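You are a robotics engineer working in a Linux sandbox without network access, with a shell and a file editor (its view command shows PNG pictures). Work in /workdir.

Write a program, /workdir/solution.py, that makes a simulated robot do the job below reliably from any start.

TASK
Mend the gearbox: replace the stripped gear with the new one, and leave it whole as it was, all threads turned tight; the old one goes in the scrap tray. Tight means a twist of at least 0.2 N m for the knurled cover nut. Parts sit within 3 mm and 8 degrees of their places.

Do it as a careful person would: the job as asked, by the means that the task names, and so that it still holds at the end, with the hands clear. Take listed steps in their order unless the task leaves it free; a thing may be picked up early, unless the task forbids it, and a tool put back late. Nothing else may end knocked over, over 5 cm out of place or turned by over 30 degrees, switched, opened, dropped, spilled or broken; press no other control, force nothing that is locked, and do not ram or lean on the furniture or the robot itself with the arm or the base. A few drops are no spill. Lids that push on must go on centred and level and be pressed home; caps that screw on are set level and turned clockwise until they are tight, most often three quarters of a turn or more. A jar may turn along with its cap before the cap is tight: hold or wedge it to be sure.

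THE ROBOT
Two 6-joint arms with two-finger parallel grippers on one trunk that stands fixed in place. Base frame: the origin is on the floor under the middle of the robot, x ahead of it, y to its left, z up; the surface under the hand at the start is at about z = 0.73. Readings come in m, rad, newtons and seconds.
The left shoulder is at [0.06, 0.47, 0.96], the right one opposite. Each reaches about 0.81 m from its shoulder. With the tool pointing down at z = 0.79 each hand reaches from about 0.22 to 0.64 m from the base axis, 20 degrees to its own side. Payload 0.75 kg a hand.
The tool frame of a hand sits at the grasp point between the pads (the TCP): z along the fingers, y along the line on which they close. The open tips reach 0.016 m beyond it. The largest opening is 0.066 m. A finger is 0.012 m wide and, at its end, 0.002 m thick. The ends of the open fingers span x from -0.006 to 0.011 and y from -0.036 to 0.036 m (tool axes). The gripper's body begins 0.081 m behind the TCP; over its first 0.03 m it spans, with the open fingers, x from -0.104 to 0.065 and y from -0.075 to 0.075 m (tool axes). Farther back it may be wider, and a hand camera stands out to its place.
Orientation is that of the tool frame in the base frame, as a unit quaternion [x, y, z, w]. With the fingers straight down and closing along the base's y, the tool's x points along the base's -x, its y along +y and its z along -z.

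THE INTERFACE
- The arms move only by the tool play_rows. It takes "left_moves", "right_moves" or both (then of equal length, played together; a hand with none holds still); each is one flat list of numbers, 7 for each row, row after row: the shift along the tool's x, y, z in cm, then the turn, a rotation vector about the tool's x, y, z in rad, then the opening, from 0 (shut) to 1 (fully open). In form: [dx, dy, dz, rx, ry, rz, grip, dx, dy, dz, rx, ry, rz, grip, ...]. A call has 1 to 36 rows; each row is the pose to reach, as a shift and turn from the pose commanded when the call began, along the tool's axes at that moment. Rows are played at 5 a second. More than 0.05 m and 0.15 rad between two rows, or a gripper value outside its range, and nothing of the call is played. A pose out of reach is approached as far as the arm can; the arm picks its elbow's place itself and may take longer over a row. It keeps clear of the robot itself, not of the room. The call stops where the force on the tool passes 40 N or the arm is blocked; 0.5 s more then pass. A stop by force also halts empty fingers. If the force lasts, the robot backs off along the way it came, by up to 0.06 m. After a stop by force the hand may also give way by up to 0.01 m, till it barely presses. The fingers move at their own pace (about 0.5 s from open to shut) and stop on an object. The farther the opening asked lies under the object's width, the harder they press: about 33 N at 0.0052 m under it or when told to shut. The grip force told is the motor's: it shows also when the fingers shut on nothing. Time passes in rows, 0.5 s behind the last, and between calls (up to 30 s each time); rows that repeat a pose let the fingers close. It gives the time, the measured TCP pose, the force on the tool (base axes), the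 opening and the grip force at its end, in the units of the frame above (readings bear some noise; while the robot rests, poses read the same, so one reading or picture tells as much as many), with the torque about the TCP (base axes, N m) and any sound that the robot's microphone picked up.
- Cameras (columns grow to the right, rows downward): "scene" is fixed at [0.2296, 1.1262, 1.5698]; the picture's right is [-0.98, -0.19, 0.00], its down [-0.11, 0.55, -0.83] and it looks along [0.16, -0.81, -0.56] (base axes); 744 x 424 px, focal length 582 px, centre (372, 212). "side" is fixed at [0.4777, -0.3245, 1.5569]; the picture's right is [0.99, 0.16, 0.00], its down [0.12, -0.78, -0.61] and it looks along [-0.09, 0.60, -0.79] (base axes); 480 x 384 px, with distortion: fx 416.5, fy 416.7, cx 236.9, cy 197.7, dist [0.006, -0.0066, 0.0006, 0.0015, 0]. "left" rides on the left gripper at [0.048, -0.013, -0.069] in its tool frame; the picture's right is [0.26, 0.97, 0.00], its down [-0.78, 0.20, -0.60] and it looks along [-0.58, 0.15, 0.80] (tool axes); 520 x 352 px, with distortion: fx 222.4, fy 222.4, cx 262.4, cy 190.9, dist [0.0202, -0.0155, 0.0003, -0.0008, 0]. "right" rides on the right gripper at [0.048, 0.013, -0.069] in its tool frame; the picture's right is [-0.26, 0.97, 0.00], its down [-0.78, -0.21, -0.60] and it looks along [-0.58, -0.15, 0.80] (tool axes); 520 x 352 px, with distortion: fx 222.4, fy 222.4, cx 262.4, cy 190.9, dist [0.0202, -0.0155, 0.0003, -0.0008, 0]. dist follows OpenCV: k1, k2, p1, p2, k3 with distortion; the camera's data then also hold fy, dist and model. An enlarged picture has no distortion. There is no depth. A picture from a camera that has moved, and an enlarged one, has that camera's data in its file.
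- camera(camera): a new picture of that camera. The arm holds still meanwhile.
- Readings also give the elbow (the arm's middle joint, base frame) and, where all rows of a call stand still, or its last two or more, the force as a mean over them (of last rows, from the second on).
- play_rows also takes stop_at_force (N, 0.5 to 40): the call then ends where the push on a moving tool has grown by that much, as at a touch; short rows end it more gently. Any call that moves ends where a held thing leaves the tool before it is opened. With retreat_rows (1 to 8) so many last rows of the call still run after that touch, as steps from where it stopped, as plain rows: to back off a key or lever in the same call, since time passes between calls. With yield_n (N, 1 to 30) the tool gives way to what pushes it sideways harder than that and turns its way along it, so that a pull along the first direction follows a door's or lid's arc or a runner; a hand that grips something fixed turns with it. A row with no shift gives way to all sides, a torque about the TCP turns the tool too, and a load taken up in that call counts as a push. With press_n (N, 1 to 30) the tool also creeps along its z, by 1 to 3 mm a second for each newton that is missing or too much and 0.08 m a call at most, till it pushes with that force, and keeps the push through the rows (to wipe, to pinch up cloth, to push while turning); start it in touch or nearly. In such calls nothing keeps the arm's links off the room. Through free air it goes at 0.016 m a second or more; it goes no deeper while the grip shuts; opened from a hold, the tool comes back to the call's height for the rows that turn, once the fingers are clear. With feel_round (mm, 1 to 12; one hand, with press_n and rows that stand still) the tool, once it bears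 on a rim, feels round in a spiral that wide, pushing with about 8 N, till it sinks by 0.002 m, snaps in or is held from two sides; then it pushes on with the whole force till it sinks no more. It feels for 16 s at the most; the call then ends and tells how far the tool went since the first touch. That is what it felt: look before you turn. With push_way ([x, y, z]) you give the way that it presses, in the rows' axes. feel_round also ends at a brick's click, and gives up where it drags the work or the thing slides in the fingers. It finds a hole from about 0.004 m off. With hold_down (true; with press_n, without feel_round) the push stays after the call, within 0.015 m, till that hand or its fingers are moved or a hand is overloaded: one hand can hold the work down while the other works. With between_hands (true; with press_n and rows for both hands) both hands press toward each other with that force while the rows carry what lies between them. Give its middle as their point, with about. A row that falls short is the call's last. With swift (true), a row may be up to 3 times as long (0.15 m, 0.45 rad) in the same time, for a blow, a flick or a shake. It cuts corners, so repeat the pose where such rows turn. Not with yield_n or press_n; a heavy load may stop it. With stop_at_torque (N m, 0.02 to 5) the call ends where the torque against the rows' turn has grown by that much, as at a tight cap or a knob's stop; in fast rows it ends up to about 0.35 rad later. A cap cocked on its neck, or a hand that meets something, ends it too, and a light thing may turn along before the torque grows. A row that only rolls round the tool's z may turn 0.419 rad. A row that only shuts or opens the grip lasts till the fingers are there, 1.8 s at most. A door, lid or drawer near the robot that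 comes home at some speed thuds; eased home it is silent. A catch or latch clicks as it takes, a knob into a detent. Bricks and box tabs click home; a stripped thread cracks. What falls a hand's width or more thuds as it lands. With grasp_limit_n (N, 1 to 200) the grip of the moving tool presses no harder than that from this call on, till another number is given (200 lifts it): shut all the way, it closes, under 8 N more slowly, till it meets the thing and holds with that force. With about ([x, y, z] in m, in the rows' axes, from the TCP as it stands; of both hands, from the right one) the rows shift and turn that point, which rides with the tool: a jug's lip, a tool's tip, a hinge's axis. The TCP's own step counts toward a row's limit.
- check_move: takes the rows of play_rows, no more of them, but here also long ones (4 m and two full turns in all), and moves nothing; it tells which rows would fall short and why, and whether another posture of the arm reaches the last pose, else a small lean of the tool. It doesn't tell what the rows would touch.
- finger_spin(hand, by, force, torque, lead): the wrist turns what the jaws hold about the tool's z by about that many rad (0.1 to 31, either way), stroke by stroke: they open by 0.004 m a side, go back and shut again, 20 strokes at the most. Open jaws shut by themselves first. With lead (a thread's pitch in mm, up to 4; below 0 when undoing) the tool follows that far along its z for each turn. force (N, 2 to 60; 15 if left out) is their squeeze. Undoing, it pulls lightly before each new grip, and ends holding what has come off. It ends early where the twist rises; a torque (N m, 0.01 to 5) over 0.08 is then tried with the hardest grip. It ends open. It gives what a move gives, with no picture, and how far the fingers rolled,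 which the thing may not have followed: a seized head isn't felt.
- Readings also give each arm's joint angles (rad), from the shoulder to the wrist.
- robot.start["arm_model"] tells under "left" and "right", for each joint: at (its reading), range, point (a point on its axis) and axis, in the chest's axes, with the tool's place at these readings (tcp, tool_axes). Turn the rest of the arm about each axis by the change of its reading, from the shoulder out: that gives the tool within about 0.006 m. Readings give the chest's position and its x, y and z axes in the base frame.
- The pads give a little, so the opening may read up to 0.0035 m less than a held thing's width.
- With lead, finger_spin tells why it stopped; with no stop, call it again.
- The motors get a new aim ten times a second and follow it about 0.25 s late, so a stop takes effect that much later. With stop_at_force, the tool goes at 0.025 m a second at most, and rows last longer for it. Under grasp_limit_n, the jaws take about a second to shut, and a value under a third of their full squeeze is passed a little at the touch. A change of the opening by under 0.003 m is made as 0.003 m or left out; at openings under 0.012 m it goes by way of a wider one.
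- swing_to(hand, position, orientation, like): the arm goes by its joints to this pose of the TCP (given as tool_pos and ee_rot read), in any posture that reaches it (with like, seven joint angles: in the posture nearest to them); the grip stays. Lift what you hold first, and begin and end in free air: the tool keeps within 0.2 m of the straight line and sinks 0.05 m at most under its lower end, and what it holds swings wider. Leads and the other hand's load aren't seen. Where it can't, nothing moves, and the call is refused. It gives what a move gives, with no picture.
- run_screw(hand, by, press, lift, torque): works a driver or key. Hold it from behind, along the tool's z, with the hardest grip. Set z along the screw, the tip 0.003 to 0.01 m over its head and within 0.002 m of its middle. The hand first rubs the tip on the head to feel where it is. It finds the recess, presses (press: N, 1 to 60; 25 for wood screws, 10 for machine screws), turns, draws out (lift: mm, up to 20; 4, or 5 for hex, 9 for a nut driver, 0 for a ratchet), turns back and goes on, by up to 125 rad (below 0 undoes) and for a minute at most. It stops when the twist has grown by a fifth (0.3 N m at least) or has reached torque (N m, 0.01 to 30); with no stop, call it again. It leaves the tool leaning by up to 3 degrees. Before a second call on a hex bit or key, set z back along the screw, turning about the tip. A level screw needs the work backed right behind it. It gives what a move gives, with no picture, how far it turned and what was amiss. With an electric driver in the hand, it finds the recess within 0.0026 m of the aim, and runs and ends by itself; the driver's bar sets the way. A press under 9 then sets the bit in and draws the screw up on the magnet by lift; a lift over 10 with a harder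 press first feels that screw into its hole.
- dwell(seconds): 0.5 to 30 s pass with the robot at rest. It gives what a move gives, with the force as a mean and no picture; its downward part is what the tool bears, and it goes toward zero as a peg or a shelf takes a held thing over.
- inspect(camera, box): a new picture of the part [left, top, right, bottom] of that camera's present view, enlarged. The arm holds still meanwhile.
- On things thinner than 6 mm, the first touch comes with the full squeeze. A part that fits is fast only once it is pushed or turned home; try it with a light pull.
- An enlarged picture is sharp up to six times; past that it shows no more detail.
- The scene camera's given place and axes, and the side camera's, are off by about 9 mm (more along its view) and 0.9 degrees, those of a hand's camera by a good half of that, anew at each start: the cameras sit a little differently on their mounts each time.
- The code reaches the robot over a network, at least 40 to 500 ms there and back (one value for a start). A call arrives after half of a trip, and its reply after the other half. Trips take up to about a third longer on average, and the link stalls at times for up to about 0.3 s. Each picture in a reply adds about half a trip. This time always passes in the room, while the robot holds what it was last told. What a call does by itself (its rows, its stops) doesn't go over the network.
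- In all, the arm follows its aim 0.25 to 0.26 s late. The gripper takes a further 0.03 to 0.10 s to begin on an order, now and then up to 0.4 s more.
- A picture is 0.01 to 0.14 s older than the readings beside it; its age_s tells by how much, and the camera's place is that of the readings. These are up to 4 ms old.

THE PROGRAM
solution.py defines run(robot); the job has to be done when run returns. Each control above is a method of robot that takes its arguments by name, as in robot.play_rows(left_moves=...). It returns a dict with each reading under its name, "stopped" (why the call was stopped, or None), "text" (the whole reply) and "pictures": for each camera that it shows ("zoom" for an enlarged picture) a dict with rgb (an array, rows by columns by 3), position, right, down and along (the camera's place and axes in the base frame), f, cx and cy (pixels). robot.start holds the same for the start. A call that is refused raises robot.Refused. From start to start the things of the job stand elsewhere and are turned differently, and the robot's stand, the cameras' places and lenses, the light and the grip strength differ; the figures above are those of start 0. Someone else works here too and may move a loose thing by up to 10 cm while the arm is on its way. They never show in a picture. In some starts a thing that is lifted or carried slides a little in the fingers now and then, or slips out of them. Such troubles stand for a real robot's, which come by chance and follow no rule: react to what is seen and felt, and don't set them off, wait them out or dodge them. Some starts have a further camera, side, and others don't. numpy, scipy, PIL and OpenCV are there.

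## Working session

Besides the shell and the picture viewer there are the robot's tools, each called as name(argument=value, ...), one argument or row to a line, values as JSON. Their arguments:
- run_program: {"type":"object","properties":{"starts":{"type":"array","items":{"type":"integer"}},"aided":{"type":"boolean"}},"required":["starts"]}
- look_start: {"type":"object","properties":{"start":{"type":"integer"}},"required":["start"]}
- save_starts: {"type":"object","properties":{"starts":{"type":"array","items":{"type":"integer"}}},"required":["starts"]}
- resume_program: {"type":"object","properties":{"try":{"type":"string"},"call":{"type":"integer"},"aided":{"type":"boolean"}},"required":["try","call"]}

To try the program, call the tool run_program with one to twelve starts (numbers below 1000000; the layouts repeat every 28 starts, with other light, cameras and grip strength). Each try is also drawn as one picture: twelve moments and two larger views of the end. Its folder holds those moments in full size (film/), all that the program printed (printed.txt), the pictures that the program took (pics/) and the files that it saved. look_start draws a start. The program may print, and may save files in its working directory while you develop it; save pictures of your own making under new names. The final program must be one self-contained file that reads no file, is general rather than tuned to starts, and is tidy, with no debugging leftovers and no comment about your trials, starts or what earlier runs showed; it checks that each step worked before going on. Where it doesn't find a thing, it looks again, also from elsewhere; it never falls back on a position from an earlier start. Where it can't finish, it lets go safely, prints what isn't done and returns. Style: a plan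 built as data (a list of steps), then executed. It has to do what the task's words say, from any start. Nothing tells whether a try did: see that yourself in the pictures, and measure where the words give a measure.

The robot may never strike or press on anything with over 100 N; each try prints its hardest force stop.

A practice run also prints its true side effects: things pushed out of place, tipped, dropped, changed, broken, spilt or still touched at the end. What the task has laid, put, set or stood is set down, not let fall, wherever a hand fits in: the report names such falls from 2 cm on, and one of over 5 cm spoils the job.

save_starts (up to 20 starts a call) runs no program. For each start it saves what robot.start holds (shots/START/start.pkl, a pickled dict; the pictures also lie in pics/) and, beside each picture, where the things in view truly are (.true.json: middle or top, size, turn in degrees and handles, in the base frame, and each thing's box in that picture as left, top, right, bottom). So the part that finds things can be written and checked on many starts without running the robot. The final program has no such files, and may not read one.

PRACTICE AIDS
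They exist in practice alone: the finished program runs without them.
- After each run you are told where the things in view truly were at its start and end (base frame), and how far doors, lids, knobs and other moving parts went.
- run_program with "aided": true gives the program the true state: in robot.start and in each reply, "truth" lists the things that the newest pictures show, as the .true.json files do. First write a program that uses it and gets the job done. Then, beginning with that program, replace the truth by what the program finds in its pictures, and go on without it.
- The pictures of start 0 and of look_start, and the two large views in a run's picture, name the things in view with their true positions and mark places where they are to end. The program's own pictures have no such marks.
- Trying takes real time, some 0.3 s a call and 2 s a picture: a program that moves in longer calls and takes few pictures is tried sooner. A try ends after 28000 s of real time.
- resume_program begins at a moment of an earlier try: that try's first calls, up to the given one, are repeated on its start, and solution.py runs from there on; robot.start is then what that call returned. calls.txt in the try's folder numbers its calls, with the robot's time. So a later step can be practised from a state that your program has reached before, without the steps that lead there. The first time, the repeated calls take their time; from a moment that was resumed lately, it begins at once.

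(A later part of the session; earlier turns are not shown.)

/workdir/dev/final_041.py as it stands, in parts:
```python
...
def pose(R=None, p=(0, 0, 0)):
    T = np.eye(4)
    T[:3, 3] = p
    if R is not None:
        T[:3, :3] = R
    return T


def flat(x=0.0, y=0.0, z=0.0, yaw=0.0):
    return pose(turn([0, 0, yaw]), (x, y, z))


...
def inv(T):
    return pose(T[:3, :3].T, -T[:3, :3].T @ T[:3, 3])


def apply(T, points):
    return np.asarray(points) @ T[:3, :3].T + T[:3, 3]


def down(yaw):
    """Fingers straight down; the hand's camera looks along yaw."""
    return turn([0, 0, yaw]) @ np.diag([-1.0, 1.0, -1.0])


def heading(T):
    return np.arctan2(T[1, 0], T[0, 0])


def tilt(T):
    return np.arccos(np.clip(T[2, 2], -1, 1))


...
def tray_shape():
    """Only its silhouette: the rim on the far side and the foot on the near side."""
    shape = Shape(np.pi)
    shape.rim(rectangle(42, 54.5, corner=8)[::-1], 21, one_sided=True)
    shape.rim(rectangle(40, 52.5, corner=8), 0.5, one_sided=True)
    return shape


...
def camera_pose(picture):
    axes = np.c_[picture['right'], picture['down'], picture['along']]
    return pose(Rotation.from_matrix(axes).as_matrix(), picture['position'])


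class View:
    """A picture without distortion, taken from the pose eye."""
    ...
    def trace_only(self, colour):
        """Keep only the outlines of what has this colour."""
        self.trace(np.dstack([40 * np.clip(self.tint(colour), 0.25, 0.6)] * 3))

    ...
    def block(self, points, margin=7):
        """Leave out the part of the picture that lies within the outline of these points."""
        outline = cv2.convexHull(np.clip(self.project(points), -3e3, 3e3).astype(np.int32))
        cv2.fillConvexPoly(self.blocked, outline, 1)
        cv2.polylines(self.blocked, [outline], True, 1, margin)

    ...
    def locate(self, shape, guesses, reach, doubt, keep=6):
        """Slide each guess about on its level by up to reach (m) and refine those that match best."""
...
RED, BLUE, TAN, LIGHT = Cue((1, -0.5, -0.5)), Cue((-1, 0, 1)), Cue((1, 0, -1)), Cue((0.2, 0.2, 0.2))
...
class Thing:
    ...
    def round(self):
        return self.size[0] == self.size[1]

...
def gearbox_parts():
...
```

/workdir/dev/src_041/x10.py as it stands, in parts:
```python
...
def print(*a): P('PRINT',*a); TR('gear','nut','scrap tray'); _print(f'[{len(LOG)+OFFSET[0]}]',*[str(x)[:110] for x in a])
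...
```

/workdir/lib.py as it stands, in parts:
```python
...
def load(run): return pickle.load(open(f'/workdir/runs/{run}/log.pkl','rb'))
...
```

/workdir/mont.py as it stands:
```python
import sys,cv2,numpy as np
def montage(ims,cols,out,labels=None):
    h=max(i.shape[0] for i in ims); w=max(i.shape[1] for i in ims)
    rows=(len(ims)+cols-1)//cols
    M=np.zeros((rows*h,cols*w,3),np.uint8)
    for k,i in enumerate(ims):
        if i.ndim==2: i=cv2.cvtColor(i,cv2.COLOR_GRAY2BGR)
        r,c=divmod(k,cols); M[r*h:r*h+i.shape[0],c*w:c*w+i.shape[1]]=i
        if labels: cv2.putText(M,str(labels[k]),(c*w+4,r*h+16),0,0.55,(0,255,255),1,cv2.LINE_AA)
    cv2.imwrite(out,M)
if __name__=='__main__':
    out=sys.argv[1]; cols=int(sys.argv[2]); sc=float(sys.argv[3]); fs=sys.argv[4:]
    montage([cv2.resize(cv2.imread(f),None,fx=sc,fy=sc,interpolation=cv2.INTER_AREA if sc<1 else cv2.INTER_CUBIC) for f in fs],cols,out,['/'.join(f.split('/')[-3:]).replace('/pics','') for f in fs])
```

```bash
cd /workdir && sed -n 177,240p runs/042_start210/log.txt; python3 mont.py v/a.png 2 1.0 runs/042_start210/fit_037_scrap.jpg runs/042_start210/fit_242_scrap.jpg runs/042_start214/fit_044_scrap.jpg runs/042_start214/fit_217_scrap.jpg
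```

```text
[189] ==== step 8 put the stripped gear in the scrap tray t None
[189] SNAP 8 189
[189]    truth gearbox housing [0.342, 0.11, 0.783] -63.0 0 [0.742, 0.824]
[189] GRASP stripped gear left [343.3 106.2 814.4] yaw -153.7 tilt 0.0
[192]   fit housing q=0.77 [341.2 104.1 740.7] yaw -63.8 tilt 0.4
[192]    left lean [0.2 2.4 1.1] rise 2.1
[196]   fit stripped gear q=0.62 [340.4 105.1 779.2] yaw -71.4 tilt 0.0
[196]    left lean [0.2 2.4 1.1] rise 1.9
[197]  settled [0.2 0.3 0.9]
[201]  settled [-0.7 -0.4  0.1]
[202]  closed 13.4 at [ 2.2  0.  35.6] tiltxy [-0. -0.]
[203]  carry z 49.9 err [ 0.4 -0.3  0.9] tilt 0.2 gap 13.4
[204]  carry z 62.7 err [-0.2 -0.2  0.2] tilt 0.1 gap 13.4
[205]  carry z 75.6 err [ 0.  -0.   0.1] tilt 0.3 gap 13.4
[206]  carry z 88.4 err [ 0.2 -0.2  0.5] tilt 0.0 gap 13.4
[207]   fit stripped gear q=0.69 [340.7 104.9 831. ] yaw -71.5 tilt 0.6
[207]  grip [ 2.1 -0.  35.5] tiltxy [0.5 0.3]
[207] STOP board [292.  -14.9 742. ] yaw -60.6 tilt 0.0
[211]   fit stripped gear q=0.71 [292.3 -12.2 762.5] yaw -60.6 tilt 0.3
[211]  grip [ 2.1 -0.  35.4] tiltxy [0.4 0.3]
[212]  carry z 10.0 err [ 1.1 -1.   1.2] tilt 0.4 gap 13.4
[213]  carry z 3.0 err [-0.2  0.2 -1.2] tilt 0.1 gap 13.4
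[214]  carry z -1.0 err [-0.6 -1.3  0.3] tilt 0.3 gap 13.4
[215]  carry z -4.0 err [ 0.8 -2.8  2.7] tilt 0.5 gap 13.4
[216]  carry z -7.0 err [ 1.  -3.   5.6] tilt 0.6 gap 13.4
[221]   fit stripped gear q=0.76 [293.7 -19.3 741. ] yaw -60.8 tilt 0.6
[221]    left lean [0.8 2.5 1.1] rise 2.8
[221] GRASP stripped gear right [294.8 -16.3 777.4] yaw -120.8 tilt 0.0
[226]   fit stripped gear q=0.73 [290.8 -15.6 744.1] yaw -61.1 tilt 3.5
[226]    right lean [-0.6 -3.4  0. ] rise -2.0
[230]   fit stripped gear q=0.75 [296.1 -15.7 742.5] yaw -61.1 tilt 0.1
[230]    right lean [-0.6 -3.3  0. ] rise -2.5
[231]  settled [ 0.  -0.2 -0.8]
[233]  settled [-0.3  0.6 -0.2]
[234]  closed 12.6 at [ 2.9 -0.3 35.3] tiltxy [-0.2  0.2]
[235]  carry z 10.0 err [-0.1  0.  -0.9] tilt 0.1 gap 12.6
[236]  carry z 20.0 err [-0.5 -0.3 -1.1] tilt 0.1 gap 12.6
[237]   fit stripped gear q=0.67 [295.3 -16.2 760.8] yaw -60.9 tilt 0.1
[237]  grip [ 3.1 -0.1 35.3] tiltxy [-0.2  0.2]
[237] STOP tray [ 354.2 -130.2  746. ] yaw -102.4 tilt 0.0
[242]   fit scrap tray q=0.99 [ 355.3 -130.8  744. ] yaw 77.3 tilt 0.1
[242]    right lean [-0.6 -3.3  0. ] rise -2.5
[244]   fit stripped gear q=0.70 [ 353.8 -131.8  783.2] yaw -102.0 tilt 0.6
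[244]  grip [ 3.1 -0.1 35.2] tiltxy [0. 0.]
[245]  carry z 14.0 err [ 0.2 -1.4  0.4] tilt 0.4 gap 12.6
[246]  carry z 7.0 err [-0.1  0.7 -0. ] tilt 0.1 gap 12.6
[247]  carry z 3.0 err [1.  0.8 0.2] tilt 0.1 gap 12.6
[248]  carry z 0.0 err [1.5 1.2 2.6] tilt 0.4 gap 12.6
[249]  carry z -3.0 err [1.7 1.7 5.2] tilt 0.5 gap 12.6
[254]   fit stripped gear q=0.73 [ 356.9 -128.4  745. ] yaw -102.2 tilt 0.8
[254]    right lean [-1.4 -3.   0. ] rise -1.6
[254] PRINT The gearbox is mended.
[254]    truth gearbox housing [0.342, 0.11, 0.783] -63.0 0 [0.742, 0.824]
[254]    truth gear cover [0.498, 0.246, 0.746] 90.0 0 [0.742, 0.75]
[254]    truth new gear [0.456, 0.108, 0.755] 137.0 0 [0.742, 0.768]
[254]    truth output gear [0.338, 0.327, 0.755] -112.0 0 [0.742, 0.768]
[254]    truth knurled cover nut [0.417, 0.286, 0.749] -29.0 0 [0.742, 0.757]
[254]    truth stripped gear [0.356, -0.126, 0.759] -93.0 0 [0.746, 0.772]
[254]    truth scrap tray [0.365, -0.131, 0.753] -101.0 0 [0.742, 0.764]
[254]    truth gearbox leaflet [0.754, 0.006, 0.863] -105.0 0 [0.73, 0.995]
```

View /workdir/v/a.png

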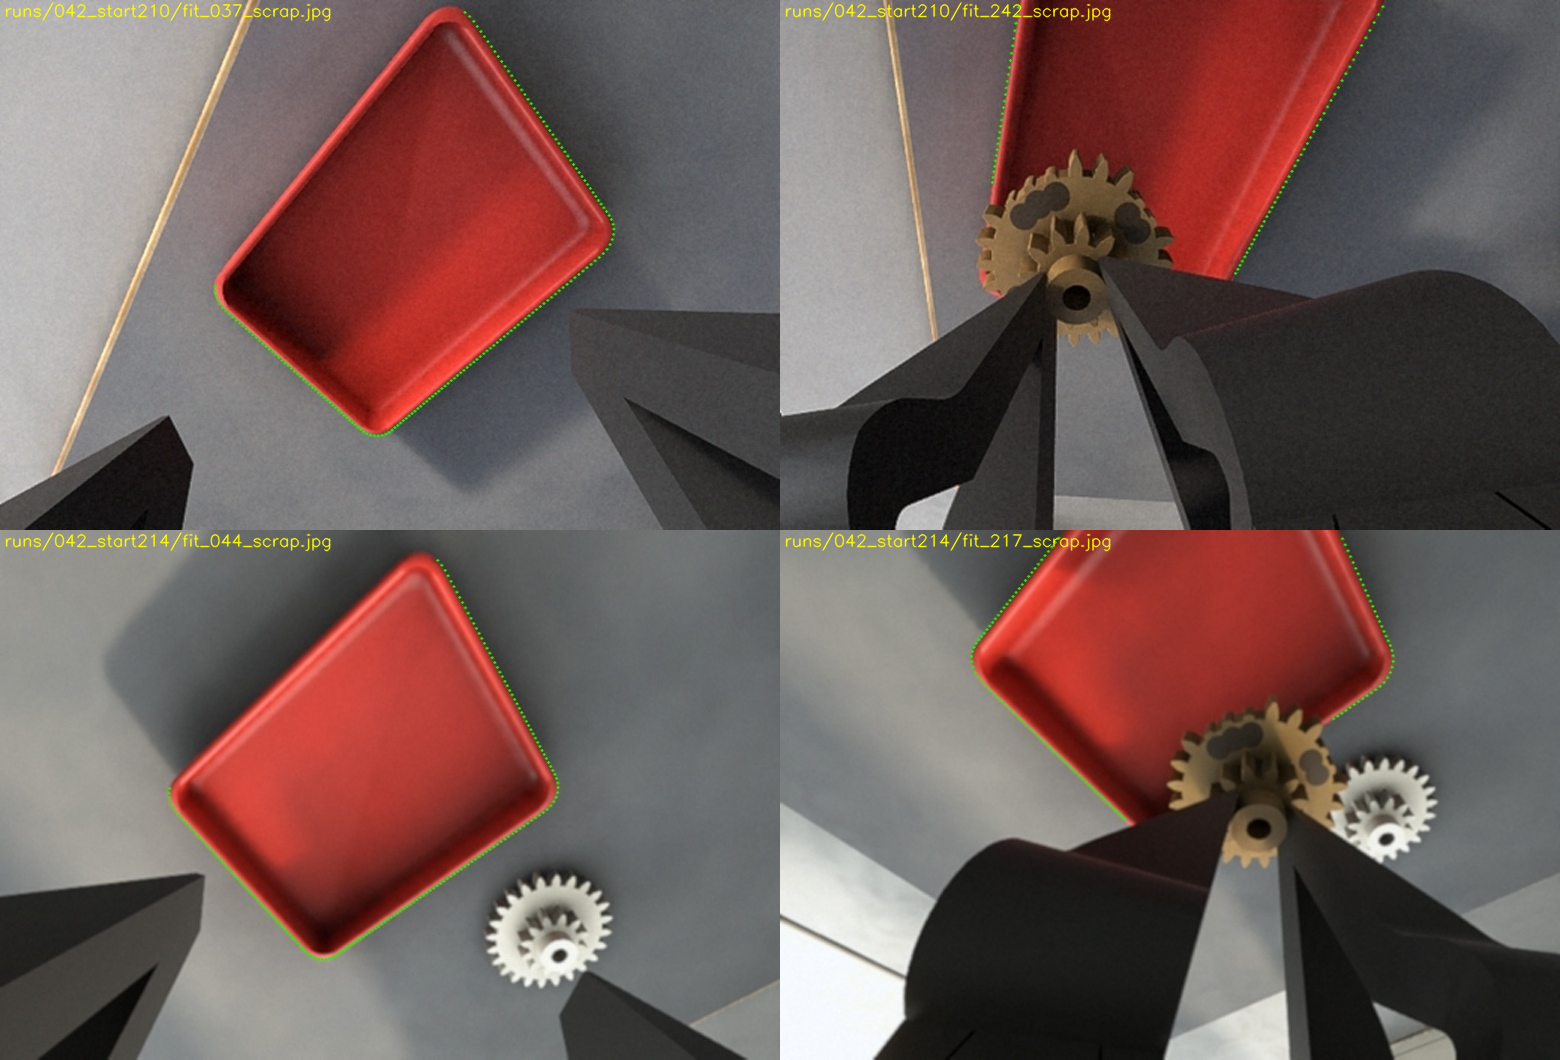

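```bash
cd /workdir && cat src/e_arm.py src/d_view.py; grep -n -A14 "def tray_shape" src/c_parts.py
```

```text
# ---------------------------------------------------------------- the arms

JOINTS = [0, 1, 3, 4, 5, 6]
OPEN = 66
HARDEST = 200
SAG_PER_REACH = np.array([0, 50, 28, 0, 0, 0]) * 1e-3
PLAY_PER_REACH = np.array([0, 25, 0, 0, 0, 0]) * 1e-3


class Arm:
    """Moves one arm by its readings, allowing for the sag and the friction of its joints."""

    def __init__(self, robot, side):
        self.robot, self.side = robot, side
        self.outward = 1 if side == 'left' else -1
        self.mirror = np.array([self.outward, 1, 1, self.outward, 1, self.outward])
        model, chest = robot.start['arm_model'][side], np.array(robot.start['chest position'])
        self.zero, self.limits = np.array(model['at'])[JOINTS] * self.mirror, np.array(model['range'])[JOINTS]
        self.pivots = np.array(model['point'])[JOINTS] + chest
        self.axes = np.array(model['axis'])[JOINTS] * self.mirror[:, None]
        self.axes /= np.linalg.norm(self.axes, axis=1)[:, None]
        self.rest = pose(Rotation.from_matrix(np.array(model['tool_axes']).T).as_matrix(), model['tcp'] + chest)
        self.stretch = np.linalg.norm(np.diff(self.pivots[[1, 2, 4]], axis=0), axis=1).sum()
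        self.length = np.linalg.norm(self.rest[:3, 3] - self.pivots[4])
        self.sag, self.play = np.zeros(6), np.array([2, 2.5, 5, 1.5, 2.5, 2]) * 1e-3
        self.variance = np.tile(np.diag([5e-3, 1e-3]) ** 2, (6, 1, 1))
        self.opening, self.barred = 1.0, []
        self.note(robot.start)
        self.aim = self.aim_for(self.q)

    def forward(self, q):
        """The tool's pose at these joint angles, and its Jacobian."""
        T, axes, pivots = np.eye(4), [], []
        for axis, pivot, angle in zip(self.axes, self.pivots, q - self.zero):
            axes.append(T[:3, :3] @ axis)
            pivots.append(apply(T, pivot))
            R = turn(axis * angle)
            T = T @ pose(R, pivot - R @ pivot)
        T = T @ self.rest
        return T, np.c_[np.cross(axes, T[:3, 3] - pivots), axes].T

    def solve(self, goal, q):
        """The joint angles nearest to q that reach goal, or None."""
        q = np.array(q)
        for _ in range(40):
            T, J = self.forward(q)
            miss = np.r_[goal[:3, 3] - T[:3, 3], turn_vector(goal[:3, :3] @ T[:3, :3].T)]
            if np.abs(miss).max() < 1e-6:
                return q
            step = np.linalg.solve(J.T @ J + 1e-7 * np.eye(6), J.T @ miss)
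            q += step * min(1, 0.4 / np.abs(step).max())
        return None

    def posture(self, goal):
        """Joint angles for goal with the elbow up and clear of the joints' limits, or None."""
        wrist = goal[:3, 3] - self.length * goal[:3, 2] - self.pivots[1]
        waist, span = -np.arctan2(wrist[1], wrist[0]), np.linalg.norm(wrist)
        if span > self.stretch - 1.5 * MM:
            return None
        bend = np.arccos(span / self.stretch)
        shoulder, elbow = np.arccos(wrist[2] / span) - bend - 0.2, 2 * bend + 0.2
        q = self.solve(goal, [waist, shoulder, elbow, 0, np.pi - shoulder - elbow, wrap(waist + heading(goal) + np.pi)])
        if q is None:
            return None
        q[5] = wrap(q[5])
        inside = (q > self.limits[:, 0] + 0.08).all() and (q < self.limits[:, 1] - 0.08).all()
        return q if inside and q[4] > 0.25 else None

    def lag(self, q, way=0):
        """How far each joint stays behind its aim when it comes to q from this way (1, -1, or 0 at rest)."""
        levers = self.forward(q)[1][2]
        return self.sag + SAG_PER_REACH * levers + way * (self.play + PLAY_PER_REACH * np.abs(levers))

    def aim_for(self, q, way=0):
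        return self.forward(q + self.lag(q, way))[0]

    def note(self, reply):
        q = np.array(reply[self.side + '_joint angles'])[JOINTS] * self.mirror
        T, J = self.forward(q)
        self.q = q + np.linalg.pinv(J[:3]) @ (reply[self.side + '_tool_pos'] - T[:3, 3])
        self.read = self.forward(self.q)[0]
        self.gap, self.push = reply[self.side + '_grip_width'] / MM, reply[self.side + '_force'][2]

    def send(self, aims, **options):
        """Play these poses as rows. Falling short is trouble, but for a torque asked for, or a row that only grips."""
        for first in range(0, len(aims), 36):
            rows = []
            for T in aims[first:first + 36]:
                step = inv(self.aim) @ T
                rows += [*100 * step[:3, 3], *turn_vector(step[:3, :3]), self.opening]
            try:
                reply = self.robot.play_rows(**{self.side + '_moves': [float(x) for x in rows]}, **options)
            except self.robot.Refused as refusal:
                raise Trouble(f'a move was refused: {refusal}')
            self.aim = T
            self.note(reply)
            if reply['stopped'] or any('out of reach' in key for key in reply):
                self.aim = self.read
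                self.variance[:, 0, 0] += 8e-3 ** 2
                self.barred += [] if reply['stopped'] else aims[-1:]
                if 'torque' not in reply['stopped'] if reply['stopped'] else len(aims) > 1:
                    raise Trouble(f"the {self.side} hand stopped: {reply['stopped'] or 'out of reach'}")
                break
        return reply

    def learn(self, goal, way, travel):
        """Update each joint's sag and play from how far it stayed behind its goal."""
        for j, miss in enumerate(goal - self.q):
            self.variance[j] += np.diag([5e-4 + 0.01 * min(travel, 0.2), 1e-4]) ** 2
            if way[j]:
                h = np.array([1, way[j]])
                gain = self.variance[j] @ h / (h @ self.variance[j] @ h + 2.5e-3 ** 2)
                self.sag[j] += gain[0] * miss
                self.play[j] = max(0, self.play[j] + gain[1] * miss)
                self.variance[j] -= np.outer(gain, h @ self.variance[j])

    def follow(self, path, free):
        """Go through these joint angles; free tells that nothing is touched on the way."""
        start, stuck, way, aims = self.q, self.q, np.zeros(6), []
        for q in path:
            moves = np.abs(q - stuck) > 3e-4
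            way, stuck = np.where(moves, np.sign(q - stuck), way), np.where(moves, q, stuck)
            if not aims:
                aims.append(self.aim_for(start, 0.8 * way))
            aims.append(self.aim_for(q, way))
        self.send(aims + [aims[-1], aims[-1], self.aim_for(path[-1])])
        if free:
            self.learn(path[-1], way, np.abs(self.q - start).max())

    def glide(self, goal, step, free):
        """Go to goal in a straight line, by step (m) a row at most."""
        end = self.posture(goal)
        if end is None:
            self.barred.append(goal)
            raise Trouble(f'the {self.side} hand cannot reach {np.round(goal[:3, 3], 3)}')
        stages = [self.forward(q)[0] for q in np.linspace(self.q, end, 6)]
        swing = max(*(5 * apart(A, B)[1] for A, B in zip(stages, stages[1:])), *np.abs(end - self.q))
        count = int(np.ceil(max(2, 1.5 * apart(self.read, goal)[0] / step, 1.5 * swing / 0.11)))
        path = []
        for t in np.arange(1, count + 1) / count:
            t = t * t * (3 - 2 * t)
            q = self.q + t * (end - self.q)
            on_line = self.solve(pose(self.forward(q)[0][:3, :3], (1 - t) * self.read[:3, 3] + t * goal[:3, 3]), q)
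            path.append(q if on_line is None else on_line)
        self.follow(path, free)

    def roll_to(self, angle):
        """Turn the last joint alone."""
        count = int(np.ceil(abs(angle - self.q[5]) / 0.41))
        turns = np.linspace(0, self.q[5] - angle, count + 1)
        self.send([self.aim @ flat(yaw=a) for a in [*turns[1:], turns[-1]]])

    def jaws(self, gap, force=HARDEST):
        if gap == 0 or self.opening != gap / OPEN:
            self.opening = gap / OPEN
            self.send([self.aim], grasp_limit_n=force)


class Hand(Arm):
    """An arm with its camera, which shows how far the fingers truly are from where they are read."""

    def __init__(self, robot, side):
        self.load = None
        super().__init__(robot, side)
        self.home = pose(down(0), (0.28, 0.42 * self.outward, 1.05))
        self.lens = robot.start['pictures'][side]
        self.mount = inv(self.read) @ camera_pose(self.lens)
        self.lean, self.rise, self.flange = np.eye(3), 0.0, np.eye(4)
        self.levelled_at = None

    @property
    def tool(self):
        return pose(self.lean @ self.read[:3, :3], self.read[:3, 3] + self.rise * UP) @ self.flange

    @property
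    def eye(self):
        return self.tool @ self.mount

    def as_read(self, T):
        T = T @ inv(self.flange)
        return pose(self.lean.T @ T[:3, :3], T[:3, 3] - self.rise * UP)

    def note(self, reply):
        super().note(reply)
        if self.load:
            self.load.pose = self.tool @ self.load.grip

    def slack(self, tools):
        """For many poses at once: how far the arm stays short of its full stretch, its roll, and its wrist's bend."""
        wrists = tools[:, :3, 3] - self.length * tools[:, :3, 2] @ self.lean - self.pivots[1]
        rolls = np.arctan2(-tools[:, 0, 1], tools[:, 1, 1]) - np.arctan2(wrists[:, 1], wrists[:, 0])
        spans, outward = np.linalg.norm(wrists, axis=1), wrists[:, :2] / np.linalg.norm(wrists[:, :2], axis=1)[:, None]
        slopes, kinks = np.arccos(wrists[:, 2] / spans), np.arccos(np.minimum(spans / self.stretch, 1))
        bends = np.pi - slopes - kinks - np.arcsin((tools[:, :2, 2] * outward).sum(1))
        too_low = slopes - kinks > self.limits[1, 1] + 0.09
        return self.stretch - spans - 0.1 * too_low, wrap(rolls), bends

    def within_reach(self, T):
        """T, drawn toward the shoulder as far as is needed to reach it well."""
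        inward = (self.pivots[1] - T[:3, 3]) * (1, 1, 0)
        poses = np.array([flat(*inward * share) @ T for share in np.arange(0, 0.5, 0.01)])
        return poses[np.argmax(self.slack(poses)[0] > 6 * MM)]

    def go(self, T, step=0.04, free=True):
        self.glide(self.as_read(T), step, free)
        if self.load and self.gap < self.load.width - 5:
            raise Trouble(f'the {self.load.name} slipped out of the fingers')

    def carry(self, T, step=0.01, free=True):
        """Bring the load to T; tells by how much (mm) it stayed higher."""
        self.go(T @ inv(self.load.grip), step, free)
        return (self.load.pose[2, 3] - T[2, 3]) / MM

    def settle(self, T, free=True):
        """Go to T again and again till the tool comes to rest near enough to it."""
        for within in np.linspace(0.7, 1.3, 8) * MM:
            if aside(T, self.tool) < within and apart(T, self.tool)[0] < 2 * within and apart(T, self.tool)[1] < DEG:
                return
            self.go(T, 0.005, free)

    def along(self, tools):
        """The joint angles that lead through these poses, each near the one before."""
        path = [self.q]
        for T in tools:
            path.append(self.solve(self.as_read(T), path[-1]))
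            if path[-1] is None:
                raise Trouble(f'the {self.side} hand cannot reach {np.round(T[:3, 3], 3)}')
        return path[1:]

    def circle(self, T, radius):
        """Spiral out from T to this radius, and come back."""
        t = np.arange(1, 33) / 32
        shifts = radius * np.minimum(np.minimum(t / 0.6, 1), 8 * (1 - t)) * np.exp(6j * np.pi * t)
        self.follow(self.along(flat(shift.real, shift.imag) @ T for shift in shifts), free=False)

    def twist(self, centre, start, angle, pace, bear=2.5, **options):
        """From start, screw clockwise round the upright through centre, aiming lower by bear (mm) to press on it."""
        count = int(np.ceil(abs(angle) / pace))
        path = self.along(centre @ flat(z=-(a / (2 * np.pi) * PITCH + bear) * MM, yaw=-a) @ inv(centre) @ start
                          for a in np.arange(1, count + 1) * angle / count)
        return self.send([self.aim_for(q) for q in path + path[-1:] * (count < 36)], **options)

    def picture(self, points, eye):
        """The part of the camera's view that holds these points, enlarged; all of it for no points."""
        size = np.array(self.lens['rgb'].shape[1::-1])
        low, high = 0 * size, size
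        if points is not None:
            local = apply(inv(eye), points)
            pixels = (self.lens['cx'], self.lens['cy']) + self.lens['f'] * local[:, :2] / np.maximum(local[:, 2:], 0.01)
            low, high = np.clip(pixels.min(0), 0, size), np.clip(pixels.max(0), 0, size)
        half = size / 2 * np.clip(((high - low) / size).max(), 0.2, 1)
        middle = np.clip((low + high) / 2, half, size - half)
        box = [int(round(x)) for x in (*middle - half, *middle + half)]
        return View(self.robot.inspect(camera=self.side, box=box)['pictures']['zoom'], eye)

    def calibrate(self):
        """Find the camera's true place on the gripper from the fingers in its picture."""
        shape, mount = finger_shape(self.gap), self.mount
        towards = mount[:3, 3] / np.linalg.norm(mount[:3, 3])
        for span, reach, depths in ((0.07, 0.025, range(-21, 22, 3)), (0.046, 0.002, (0, -2, 2))):
            view = self.picture([(0, y, 0.012) for y in (-span, span)], mount)
            guesses = [flat(*towards * d * MM) for d in sorted(depths, key=abs)]
            T, quality = view.locate(shape, guesses, reach, (0.01, 0.01, 0.01, 0.01), keep=8)
            DBG('fingers', self, view, shape, T, quality)
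            mount = inv(T) @ mount
        if quality < 0.65:
            raise Trouble(f'the {self.side} camera does not show its fingers clearly')
        self.mount = mount

    def view(self, points=None, margin=0.0, of_load=False):
        """A view of these points, less what the fingers and their load hide."""
        if points is not None:
            points = np.vstack([points + (x, y, 0) for x in (-margin, margin) for y in (-margin, margin)])
        view = self.picture(points, self.eye)
        for side in (-1, 1):
            for hull in FINGER_HULLS:
                view.block(apply(self.tool, (np.array(hull) + (0, self.gap / 2, 0)) * (MM, side * MM, MM)))
        if self.load and not of_load:
            edges = apply(self.load.pose, self.load.shape.points)
            for piece in edges[:, None] if self.load.clear else [edges]:
                view.block(piece)
        return view

    def sight(self, thing, guesses, reach, rise, lean, turns=None, margin=0.0):
        """Fit a thing within reach (m) of one of the guesses; it may be off by rise in height and by lean in tilt."""
        view = self.view(apply(guesses[0], thing.shape.points), reach + 3 * MM, thing is self.load)
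        if thing.silhouette:
            view.trace_only(thing.cues[0].colour)
        starts = [guess @ flat(yaw=a) for guess in guesses for a in (thing.turns if turns is None else turns)]
        doubt = (reach, rise, lean, 0.1)
        T, quality = view.locate(thing.shape, starts, reach, doubt, keep=5 + len(guesses))
        for shift in thing.lookalikes if reach > 0.02 else ():
            other, merit = view.refine(thing.shape, T @ flat(shift * MM), doubt)
            if merit > quality + 0.04:
                T, quality = other, merit
        DBG(thing.name, self, view, thing.shape, T, quality)
        return T if quality > thing.enough + margin else None

    def look(self, thing, guess, reach, turns=None):
        """Find a level thing of known height; what it shows of tilt and height is the arm's own error."""
        drift = 1 if self.levelled_at is None else np.dot(apart(self.read, self.levelled_at), (1, 0.04))
        rise, lean = min(8, 0.5 + 20 * drift) * MM, min(0.06, 0.003 + 0.08 * drift)
        veiled = self.load is not None and self.load.clear
        T = self.sight(thing, [guess], reach, rise, lean, turns, margin=-0.12 * veiled)
        if T is None or abs(T[2, 3] - guess[2, 3]) > 20 * MM or tilt(T) > 9 * DEG:
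            return None
        if thing.silhouette:
            return flat(*T[:2, 3], guess[2, 3], heading(T))
        seen = inv(self.tool) @ T
        self.lean = turn(np.cross(T[:3, 2], UP)) @ self.lean
        self.rise += (guess - self.tool @ seen)[2, 3]
        self.levelled_at = self.read
        if self.load:
            self.load.pose = self.tool @ self.load.grip
        return levelled(self.tool @ seen)

    def check_load(self):
        """Measure how the load sits in the fingers."""
        part = self.load
        slid = [self.tool @ pose(turn([0, pitch * DEG, 0]), PAD + shift * MM * UP) @ flat(*-PAD) @ part.grip
                for shift in (0, -4, 4) for pitch in (0, -10, 10, -20, 20)]
        for guesses, reach, margin in ((slid[:1], 3 * MM, 0.15), (slid, 7 * MM, -0.05)):
            T = self.sight(part, guesses, reach, 2 * MM, 0.06, margin=margin)
            if T is not None:
                part.pose, part.grip = T, inv(self.tool) @ T
                return
        raise Trouble(f'the {part.name} is not in the fingers as it should be')

    def true_up(self, sightings):
        """Fit how the fingers sit on the roll axis to views of one level thing at several rolls."""
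        def errors(x):
            return pose(turn([*x[:2], 0]), [*x[2:4], 0]), turn([*x[4:], 0]) @ self.lean

        def spread(x):
            flange, lean = errors(x)
            seen = np.array([pose(lean @ read[:3, :3], read[:3, 3]) @ flange @ T for read, T in sightings])
            tops = seen[:, :3, 3] + 0.08 * seen[:, :3, 2]
            return np.r_[(tops - tops.mean(0)).ravel() / 3e-4, seen[:, :2, 2].ravel() / 3e-3,
                         x[:2] / 0.03, x[2:4] / 4e-3]

        self.flange, self.lean = errors(least_squares(spread, np.zeros(6)).x)


# ---------------------------------------------------------------- fitting edge models to a picture

def camera_pose(picture):
    axes = np.c_[picture['right'], picture['down'], picture['along']]
    return pose(Rotation.from_matrix(axes).as_matrix(), picture['position'])


class View:
    """A picture without distortion, taken from the pose eye."""

    def __init__(self, picture, eye):
        self.rgb, self.eye, self.f = picture['rgb'], eye, picture['f']
        self.centre = np.array([picture['cx'], picture['cy']]) - 0.5
        self.size = np.array(self.rgb.shape[1::-1])
        self.blocked = np.zeros(self.rgb.shape[:2], np.uint8)
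        self.trace(np.sqrt(self.rgb.astype(np.float32) + 12) * 20)

    def tint(self, colour):
        return np.log(self.rgb + np.float32(20)) @ np.float32(colour)

    def trace_only(self, colour):
        """Keep only the outlines of what has this colour."""
        self.trace(np.dstack([40 * np.clip(self.tint(colour), 0.25, 0.6)] * 3))

    def trace(self, image):
        self.image = cv2.GaussianBlur(image, (0, 0), 0.8)
        smooth = cv2.GaussianBlur(self.image, (0, 0), 0.8)
        gx, gy = cv2.Sobel(smooth, cv2.CV_32F, 1, 0) / 8, cv2.Sobel(smooth, cv2.CV_32F, 0, 1) / 8
        a, b = (gx * gx - gy * gy).mean(2), (2 * gx * gy).mean(2)
        slope, way = np.sqrt(np.hypot(a, b)), np.arctan2(b, a) / 2
        grid = np.dstack(np.meshgrid(*map(np.arange, self.size)))
        beside = [self.sample(slope, grid + k * np.dstack([np.cos(way), np.sin(way)])) for k in (-1, 1)]
        self.noise = max(0.25, float(np.median(slope)))
        ridge = (slope >= np.maximum(*beside)) * np.clip((slope / self.noise - 1.5) / 4, 0, 1)
        self.ridges = np.dstack([ridge * np.cos(2 * way), ridge * np.sin(2 * way)]).astype(np.float32)

    @staticmethod
    def sample(image, pixels):
        return cv2.remap(image, pixels.astype(np.float32), None, cv2.INTER_LINEAR, borderMode=cv2.BORDER_REPLICATE)

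    def project(self, points):
        local = apply(inv(self.eye), points)
        return self.centre + self.f * local[..., :2] / np.maximum(local[..., 2:], 1e-3)

    def block(self, points, margin=7):
        """Leave out the part of the picture that lies within the outline of these points."""
        outline = cv2.convexHull(np.clip(self.project(points), -3e3, 3e3).astype(np.int32))
        cv2.fillConvexPoly(self.blocked, outline, 1)
        cv2.polylines(self.blocked, [outline], True, 1, margin)

    def shows(self, pixels):
        return (pixels > 2).all(2) & (pixels < self.size - 3).all(2) & (self.sample(self.blocked, pixels) == 0)

    def shown(self, shape, T):
        """The edge samples in sight: points, pixels, normals in the picture, pixels per metre, weights."""
        eye = apply(inv(T), self.eye[:3, 3])
        edges = shape.samples(eye)
        rays = eye - edges[:, :3]
        rays /= np.linalg.norm(rays, axis=1)[:, None]
        local = apply(inv(self.eye) @ T, edges[:, :3])
        pixels = self.project(apply(T, edges[:, :3]))
        good = (local[:, 2] > 0.02) & (pixels > 3).all(1) & (pixels < self.size - 4).all(1)
        good &= ~edges[:, 6:9].any(1) | ((edges[:, 6:9] * rays).sum(1) > 0.08) | (rays[:, 2] < -0.08)
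        good &= np.abs((edges[:, 3:6] * rays).sum(1)) < 0.985
        k = np.nonzero(good)[0]
        k = k[self.blocked[pixels[k, 1].astype(int), pixels[k, 0].astype(int)] == 0]
        k = k[~shape.hides(edges[k, :3], eye)]
        local, ways = local[k], edges[k, 3:6] @ (self.eye[:3, :3].T @ T[:3, :3]).T
        tangents = ways[:, :2] * local[:, 2:] - local[:, :2] * ways[:, 2:]
        normals = tangents[:, ::-1] * (-1, 1) / (np.linalg.norm(tangents, axis=1)[:, None] + 1e-12)
        gains = np.c_[normals, -(normals * local[:, :2]).sum(1) / local[:, 2]] * self.f / local[:, 2:]
        return apply(T, edges[k, :3]), pixels[k], normals, gains @ self.eye[:3, :3].T, edges[k, 9]

    def seek(self, pixels, normals, reach):
        """How far along its normal each sample's edge lies in the picture, and how clear it is."""
        steps = np.arange(-reach - 1.5, reach + 1.6, 0.5)
        tangents = normals[:, ::-1] * (1, -1)
        lanes = [self.sample(self.image, (pixels + k * tangents)[:, None] + steps[:, None] * normals[:, None])
                 for k in (-1, 0, 1)]
        profile = sum(lanes) / 3
        across = np.sqrt(((profile[:, 2:] - profile[:, :-2]) ** 2).mean(2))
        along = np.sqrt(((lanes[2] - lanes[0])[:, 2:-2] ** 2).mean(2)) / 2
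        a, b, c = across[:, :-2], across[:, 1:-1], across[:, 2:]
        peak = (b >= a) & (b > c) & (along < 0.7 * b)
        offsets = np.where(peak, steps[2:-2] + 0.25 * (a - c) / np.minimum(a - 2 * b + c, -1e-6), 0)
        clarity = peak * np.clip((b / self.noise - 1.5) / 5, 0, 1)
        merit = clarity * np.sqrt(b / (b.max(1, keepdims=True) + 1e-6)) * np.exp(-0.5 * (offsets / (0.6 * reach)) ** 2)
        best = np.arange(len(pixels)), merit.argmax(1)
        return offsets[best], clarity[best]

    def refine(self, shape, T, doubt, reaches=(7, 5, 4, 3, 2, 2)):
        """The pose near T that fits best, and the share of its edges that the picture bears out.

        doubt is how far T may be off: sideways, in height, in tilt and in yaw.
        """
        prior, stiffness = T, np.diag(np.array(doubt, float)[[0, 0, 1, 2, 2, 3]] ** -2)
        for reach in reaches:
            points, pixels, normals, gains, weights = self.shown(shape, T)
            if weights.sum() < 20:
                return T, 0.0
            offsets, clarity = self.seek(pixels, normals, reach)
            middle = apply(T, shape.middle)
            J = np.c_[gains, np.cross(points - middle, gains)]
            back = np.r_[apply(prior, shape.middle) - middle, turn_vector(prior[:3, :3] @ T[:3, :3].T)]
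            x = np.zeros(6)
            for k in range(6):
                w = 0.3 * weights * clarity / (1 + ((offsets - J @ x) / max(0.5, reach / (2 + k))) ** 2)
                x = np.linalg.solve(J.T @ (w[:, None] * J) + stiffness, J.T @ (w * offsets) + stiffness @ back)
            R = turn(x[3:])
            T = pose(R, middle - R @ middle + x[:3]) @ T
        return T, float(np.average(clarity * np.exp(-0.5 * (offsets - J @ x) ** 2), weights=weights))

    def locate(self, shape, guesses, reach, doubt, keep=6):
        """Slide each guess about on its level by up to reach (m) and refine those that match best."""
        pixel = np.linalg.norm(apply(guesses[0], shape.middle) - self.eye[:3, 3]) / self.f
        step = max(2 * pixel, reach / 25)
        steps = np.arange(-int(reach / step) - 1, int(reach / step) + 2) * step
        shifts = np.array([(x, y, 0) for x in steps for y in steps])
        ridges = cv2.GaussianBlur(self.ridges * (self.blocked == 0)[..., None], (0, 0), step / pixel)
        matches = []
        for T in guesses:
            points, _, normals, _, weights = self.shown(shape, T)
            if weights.sum() < 20:
                continue
            k = slice(None, None, 1 + len(points) // 250)
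            doubled = np.c_[normals[:, 0] ** 2 - normals[:, 1] ** 2, 2 * normals.prod(1)] * weights[:, None]
            scores = np.tensordot(self.sample(ridges, self.project(points[k] + shifts[:, None])), doubled[k])
            peaks = np.nonzero(scores >= cv2.dilate(scores.reshape(len(steps), -1), np.ones((5, 5))).ravel())[0]
            matches += [(scores[i] / weights[k].sum(), flat(*shifts[i]) @ T)
                        for i in peaks[np.argsort(-scores[peaks])[:2]]]
        matches.sort(key=lambda match: -match[0])
        fits = [self.refine(shape, T, doubt) for T in [guesses[0]] + [T for _, T in matches[:keep]]]
        return max(fits, key=lambda fit: fit[1])


101:def tray_shape():
102-    """Only its silhouette: the rim on the far side and the foot on the near side."""
103-    shape = Shape(np.pi)
104-    shape.rim(rectangle(42, 54.5, corner=8)[::-1], 21, one_sided=True)
105-    shape.rim(rectangle(40, 52.5, corner=8), 0.5, one_sided=True)
106-    return shape
107-
108-
109-@lru_cache(None)
110-def middle_gear_shape():
111-    shape = Shape(30 * DEG)
112-    shape.prism(toothed(24, WHEEL_FLANK), 0, 8)
113-    shape.prism(toothed(12, PINION_FLANK, 7.5 * DEG), 8, 18)
114-    hub(shape, 18, 26)
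115-    for z in (0, 26):
```

```bash
cd /workdir && ls runs/041_start214/pics | sed -n 55,80p; cat runs/041_start214/pics/241_zoom.json; echo; sed -n 232,250p runs/041_start214/calls.txt | cut -c1-260; sed -n 198,222p runs/042_start214/log.txt; cat src/y_dbg.py
```

```text
044_zoom.json
044_zoom.png
047_zoom.json
047_zoom.png
050_zoom.json
050_zoom.png
053_zoom.json
053_zoom.png
055_zoom.json
055_zoom.png
057_zoom.json
057_zoom.png
058_zoom.json
058_zoom.png
063_zoom.json
063_zoom.png
071_zoom.json
071_zoom.png
079_zoom.json
079_zoom.png
087_zoom.json
087_zoom.png
097_zoom.json
097_zoom.png
107_zoom.json
107_zoom.png
{"position": [0.3489, 0.0668, 0.8918], "right": [0.535, 0.8445, 0.0273], "down": [0.6724, -0.4451, 0.5914], "along": [0.5116, -0.298, -0.8059], "f": 260.3, "cx": 317.0, "cy": 231.4, "age_s": 0.025}
232 432.2 s play_rows
233 432.3 s inspect
234 435.5 s play_rows
235 439.9 s play_rows
236 439.9 s inspect
237 440.4 s inspect
238 442.7 s play_rows
239 442.8 s inspect
240 443.0 s inspect
241 445.2 s play_rows
242 447.0 s play_rows
243 448.8 s play_rows
244 450.8 s play_rows
245 452.9 s play_rows
246 455.3 s play_rows
247 457.3 s play_rows
248 459.1 s play_rows
249 460.9 s play_rows
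250 461.7 s play_rows
[209]  carry z 88.4 err [-0.4  0.  -1.2] tilt 0.1 gap 13.3
[210]   fit stripped gear q=0.68 [422.  266.6 829.2] yaw -136.3 tilt 0.4
[210]  grip [ 2.8  0.2 35.5] tiltxy [-0.5 -0.3]
[210] STOP tray [355.8  37.9 746. ] yaw -152.4 tilt 0.0
[217]   fit scrap tray q=0.99 [355.7  38.1 743.7] yaw -2.6 tilt 0.6
[217]    left lean [-1.8  0.2 -2.1] rise 1.2
[219]   fit stripped gear q=0.71 [354.2  37.5 782. ] yaw -152.4 tilt 0.3
[219]  grip [ 2.9  0.2 35.3] tiltxy [-0.4 -0.3]
[220]  carry z 14.0 err [-0.2  1.  -1.9] tilt 0.5 gap 13.3
[221]  carry z 7.0 err [ 0.2 -0.6 -1.3] tilt 0.2 gap 13.3
[222]  carry z 3.0 err [-0.4 -1.2  0.8] tilt 0.1 gap 13.3
[223]  carry z 0.0 err [ 1.4 -2.5  3.2] tilt 0.5 gap 13.3
[224]  carry z -3.0 err [ 1.6 -2.9  5.9] tilt 0.7 gap 13.3
[229]   fit stripped gear q=0.76 [358.3  34.5 745.7] yaw -151.9 tilt 0.9
[229]    left lean [-1.4  1.1 -2.1] rise 1.4
[229] PRINT The gearbox is mended.
[229]    truth gearbox housing [0.421, 0.267, 0.783] -128.0 0 [0.742, 0.824]
[229]    truth gear cover [0.388, 0.429, 0.746] 179.0 0 [0.742, 0.75]
[229]    truth new gear [0.449, 0.059, 0.755] 15.0 0 [0.742, 0.768]
[229]    truth output gear [0.324, 0.332, 0.755] -114.0 0 [0.742, 0.768]
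[229]    truth knurled cover nut [0.298, 0.151, 0.749] -121.0 0 [0.742, 0.757]
[229]    truth stripped gear [0.356, 0.035, 0.759] -145.0 0 [0.746, 0.772]
[229]    truth scrap tray [0.354, 0.038, 0.753] -3.0 0 [0.742, 0.764]
[229]    truth gearbox leaflet [0.734, 0.137, 0.863] -85.0 0 [0.73, 0.995]
import pickle, time, os
np.set_printoptions(precision=4,suppress=True,linewidth=200)
LOG=[]; TXT=[]; SPY=[]
def P(*a):
    TXT.append(f'[{len(LOG)+OFFSET[0]}] '+' '.join(str(x) for x in a))
OFFSET=[0]
def draw(view,shape,T,sc=1.5):
    im=cv2.resize(view.rgb[:,:,::-1],None,fx=sc,fy=sc,interpolation=cv2.INTER_CUBIC)
    if shape is not None:
        for u in (view.shown(shape,T)[1]+.5)*sc-.5:
            cv2.circle(im,tuple(np.round(u*16).astype(int)),13,(0,255,0),-1,cv2.LINE_AA,4)
    return im
def DBG(tag,hand,view,shape,T,q):
    n=len(LOG)+OFFSET[0]
    cv2.imwrite(f'fit_{n:03d}_{tag.split()[0]}.jpg',draw(view,shape,T))
    LOG[-1][3].setdefault('fits',[]).append(dict(tag=tag,q=q,T=T,eye=view.eye,tool=hand.tool,gap=hand.gap,side=hand.side,read=hand.read,blocked=cv2.imencode('.png',view.blocked)[1]))
    P('  fit',tag,f'q={q:.2f}',show(T))
class Spy:
    def __init__(s,robot): s.r=robot; s.start=robot.start; s.Refused=robot.Refused; s.truth={t['name']:t for t in robot.start.get('truth') or []}
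    def __getattr__(s,name):
        if name.startswith('__'): raise AttributeError(name)
        def call(**kw):
            o=getattr(s.r,name)(**kw)
            for t in o.get('truth') or []: s.truth[t['name']]=t
            LOG.append((name,kw,o,{})); s.last=o
            extra={k:v for k,v in o.items() if not k.startswith(('left_','right_','chest','text','pictures','truth','left joints allow','right joints allow')) and k!='t' and v is not None and 'of its own' not in k}
            if extra: P('!!',extra)
            return o
        return call
def finish(robot):
    out=[]
    for name,kw,o,x in LOG:
        o=dict(o)
        if o.get('pictures'):
            o['pictures']={k:{**p,'rgb':cv2.imencode('.png',p['rgb'])[1]} for k,p in o['pictures'].items()}
        out.append((name,kw,o,x))
    pickle.dump(dict(start=robot.start,log=out,offset=OFFSET[0]),open('log.pkl','wb'))
    open('log.txt','w').write('\n'.join(TXT)+'\n')
class Pk(pickle.Pickler):
    def persistent_id(s,o):
        if isinstance(o,Spy): return 'robot'
        if isinstance(o,type) and globals().get(o.__name__) is o and o.__module__==Trouble.__module__: return 'class:'+o.__name__
class Upk(pickle.Unpickler):
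    def persistent_load(s,i): return SPY[0] if i=='robot' else globals()[i[6:]]
def snap(name,state):
    n=len(LOG)+OFFSET[0]
    with open(f'snap_{name}.pkl','wb') as f: Pk(f).dump((n,state))
    P('SNAP',name,n)
def unsnap(path):
    n,state=Upk(open(path,'rb')).load(); OFFSET[0]=n
    return state
def run(robot):
    spy=Spy(robot); SPY.append(spy)
    try: work(spy)
    except SystemError as e: _print(e)
    except Exception:
        import traceback; P(traceback.format_exc()); print(traceback.format_exc()[-600:])
    finally: finish(robot)
def tp(t): return flat(t['centre'][0],t['centre'][1],t['foot_top_z'][0],np.radians(t['yaw']))
def show(T): return f'{np.round(T[:3,3]*1e3,1)} yaw {np.degrees(heading(T)):.1f} tilt {np.degrees(min(tilt(T),np.pi-tilt(T))):.1f}'
def TR(*names):
    for n,t in SPY[0].truth.items():
        if any(k in n for k in names): P('   truth',n,t.get('centre'),t.get('yaw'),t.get('tilt'),t.get('foot_top_z'))
```

```bash
cd /workdir && cat > t60.py <<'E'
import json, numpy as np, cv2, importlib.util, sys
spec=importlib.util.spec_from_file_location('s','dev/final_041.py'); s=importlib.util.module_from_spec(spec); sys.modules['s']=s; spec.loader.exec_module(s)
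import pickle
L=pickle.load(open('runs/042_start214/log.pkl','rb'))
f=[x['fits'][0] for n,kw,o,x in L['log'] if x.get('fits') and x['fits'][0]['tag']=='scrap tray'][-1]
o=[o for n,kw,o,x in L['log'] if x.get('fits') and x['fits'][0]['tag']=='scrap tray'][-1]
corr=s.inv(s.camera_pose(o['pictures']['zoom']))@f['eye']
pic=json.load(open('runs/041_start214/pics/241_zoom.json')); pic['rgb']=cv2.imread('runs/041_start214/pics/241_zoom.png')[:,:,::-1].copy()
print(o['pictures']['zoom']['position'],o['pictures']['zoom']['f'],pic['position'],pic['f'])
eye=s.camera_pose(pic)@corr
v=s.View(pic,eye); 
part=[p for p in s.gearbox_parts() if p.name=='stripped gear'][0]
tool=eye@s.inv(f['eye'])@f['tool']
for side in (-1,1):
    for hull in s.FINGER_HULLS: v.block(s.apply(tool,(np.array(hull)+(0,13.3/2,0))*(s.MM,side*s.MM,s.MM)))
v.block(s.apply(tool@s.pose(s.down(0),(0.0029,0,0.0353)),part.shape.points))
v.trace_only(s.RED.colour)
sh=s.tray_shape()
for yaw0 in (-2.4,87.6):
    g=s.flat(.3558,.0379,.742,np.radians(yaw0))
    T,q=v.locate(sh,[g@s.flat(yaw=np.radians(a)) for a in (0,-4,4,-8,8)],0.035,(0.035,0.008,0.02,0.1),keep=6)
    print(yaw0,round(q,3),np.round(T[:3,3]*1e3,1),round(np.degrees(s.heading(T)),1),round(np.degrees(s.tilt(T)),1))
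E
python3 t60.py; grep -i "stripped\|tray" runs/041_start214/printed.txt | head
```

```text
[0.3527 0.0666 0.8931] 257.8 [0.3489, 0.0668, 0.8918] 260.3
-2.4 0.985 [355.6  38.  743.9] -2.6 0.8
87.6 0.985 [367.2  24.2 742.7] 87.6 0.8
```

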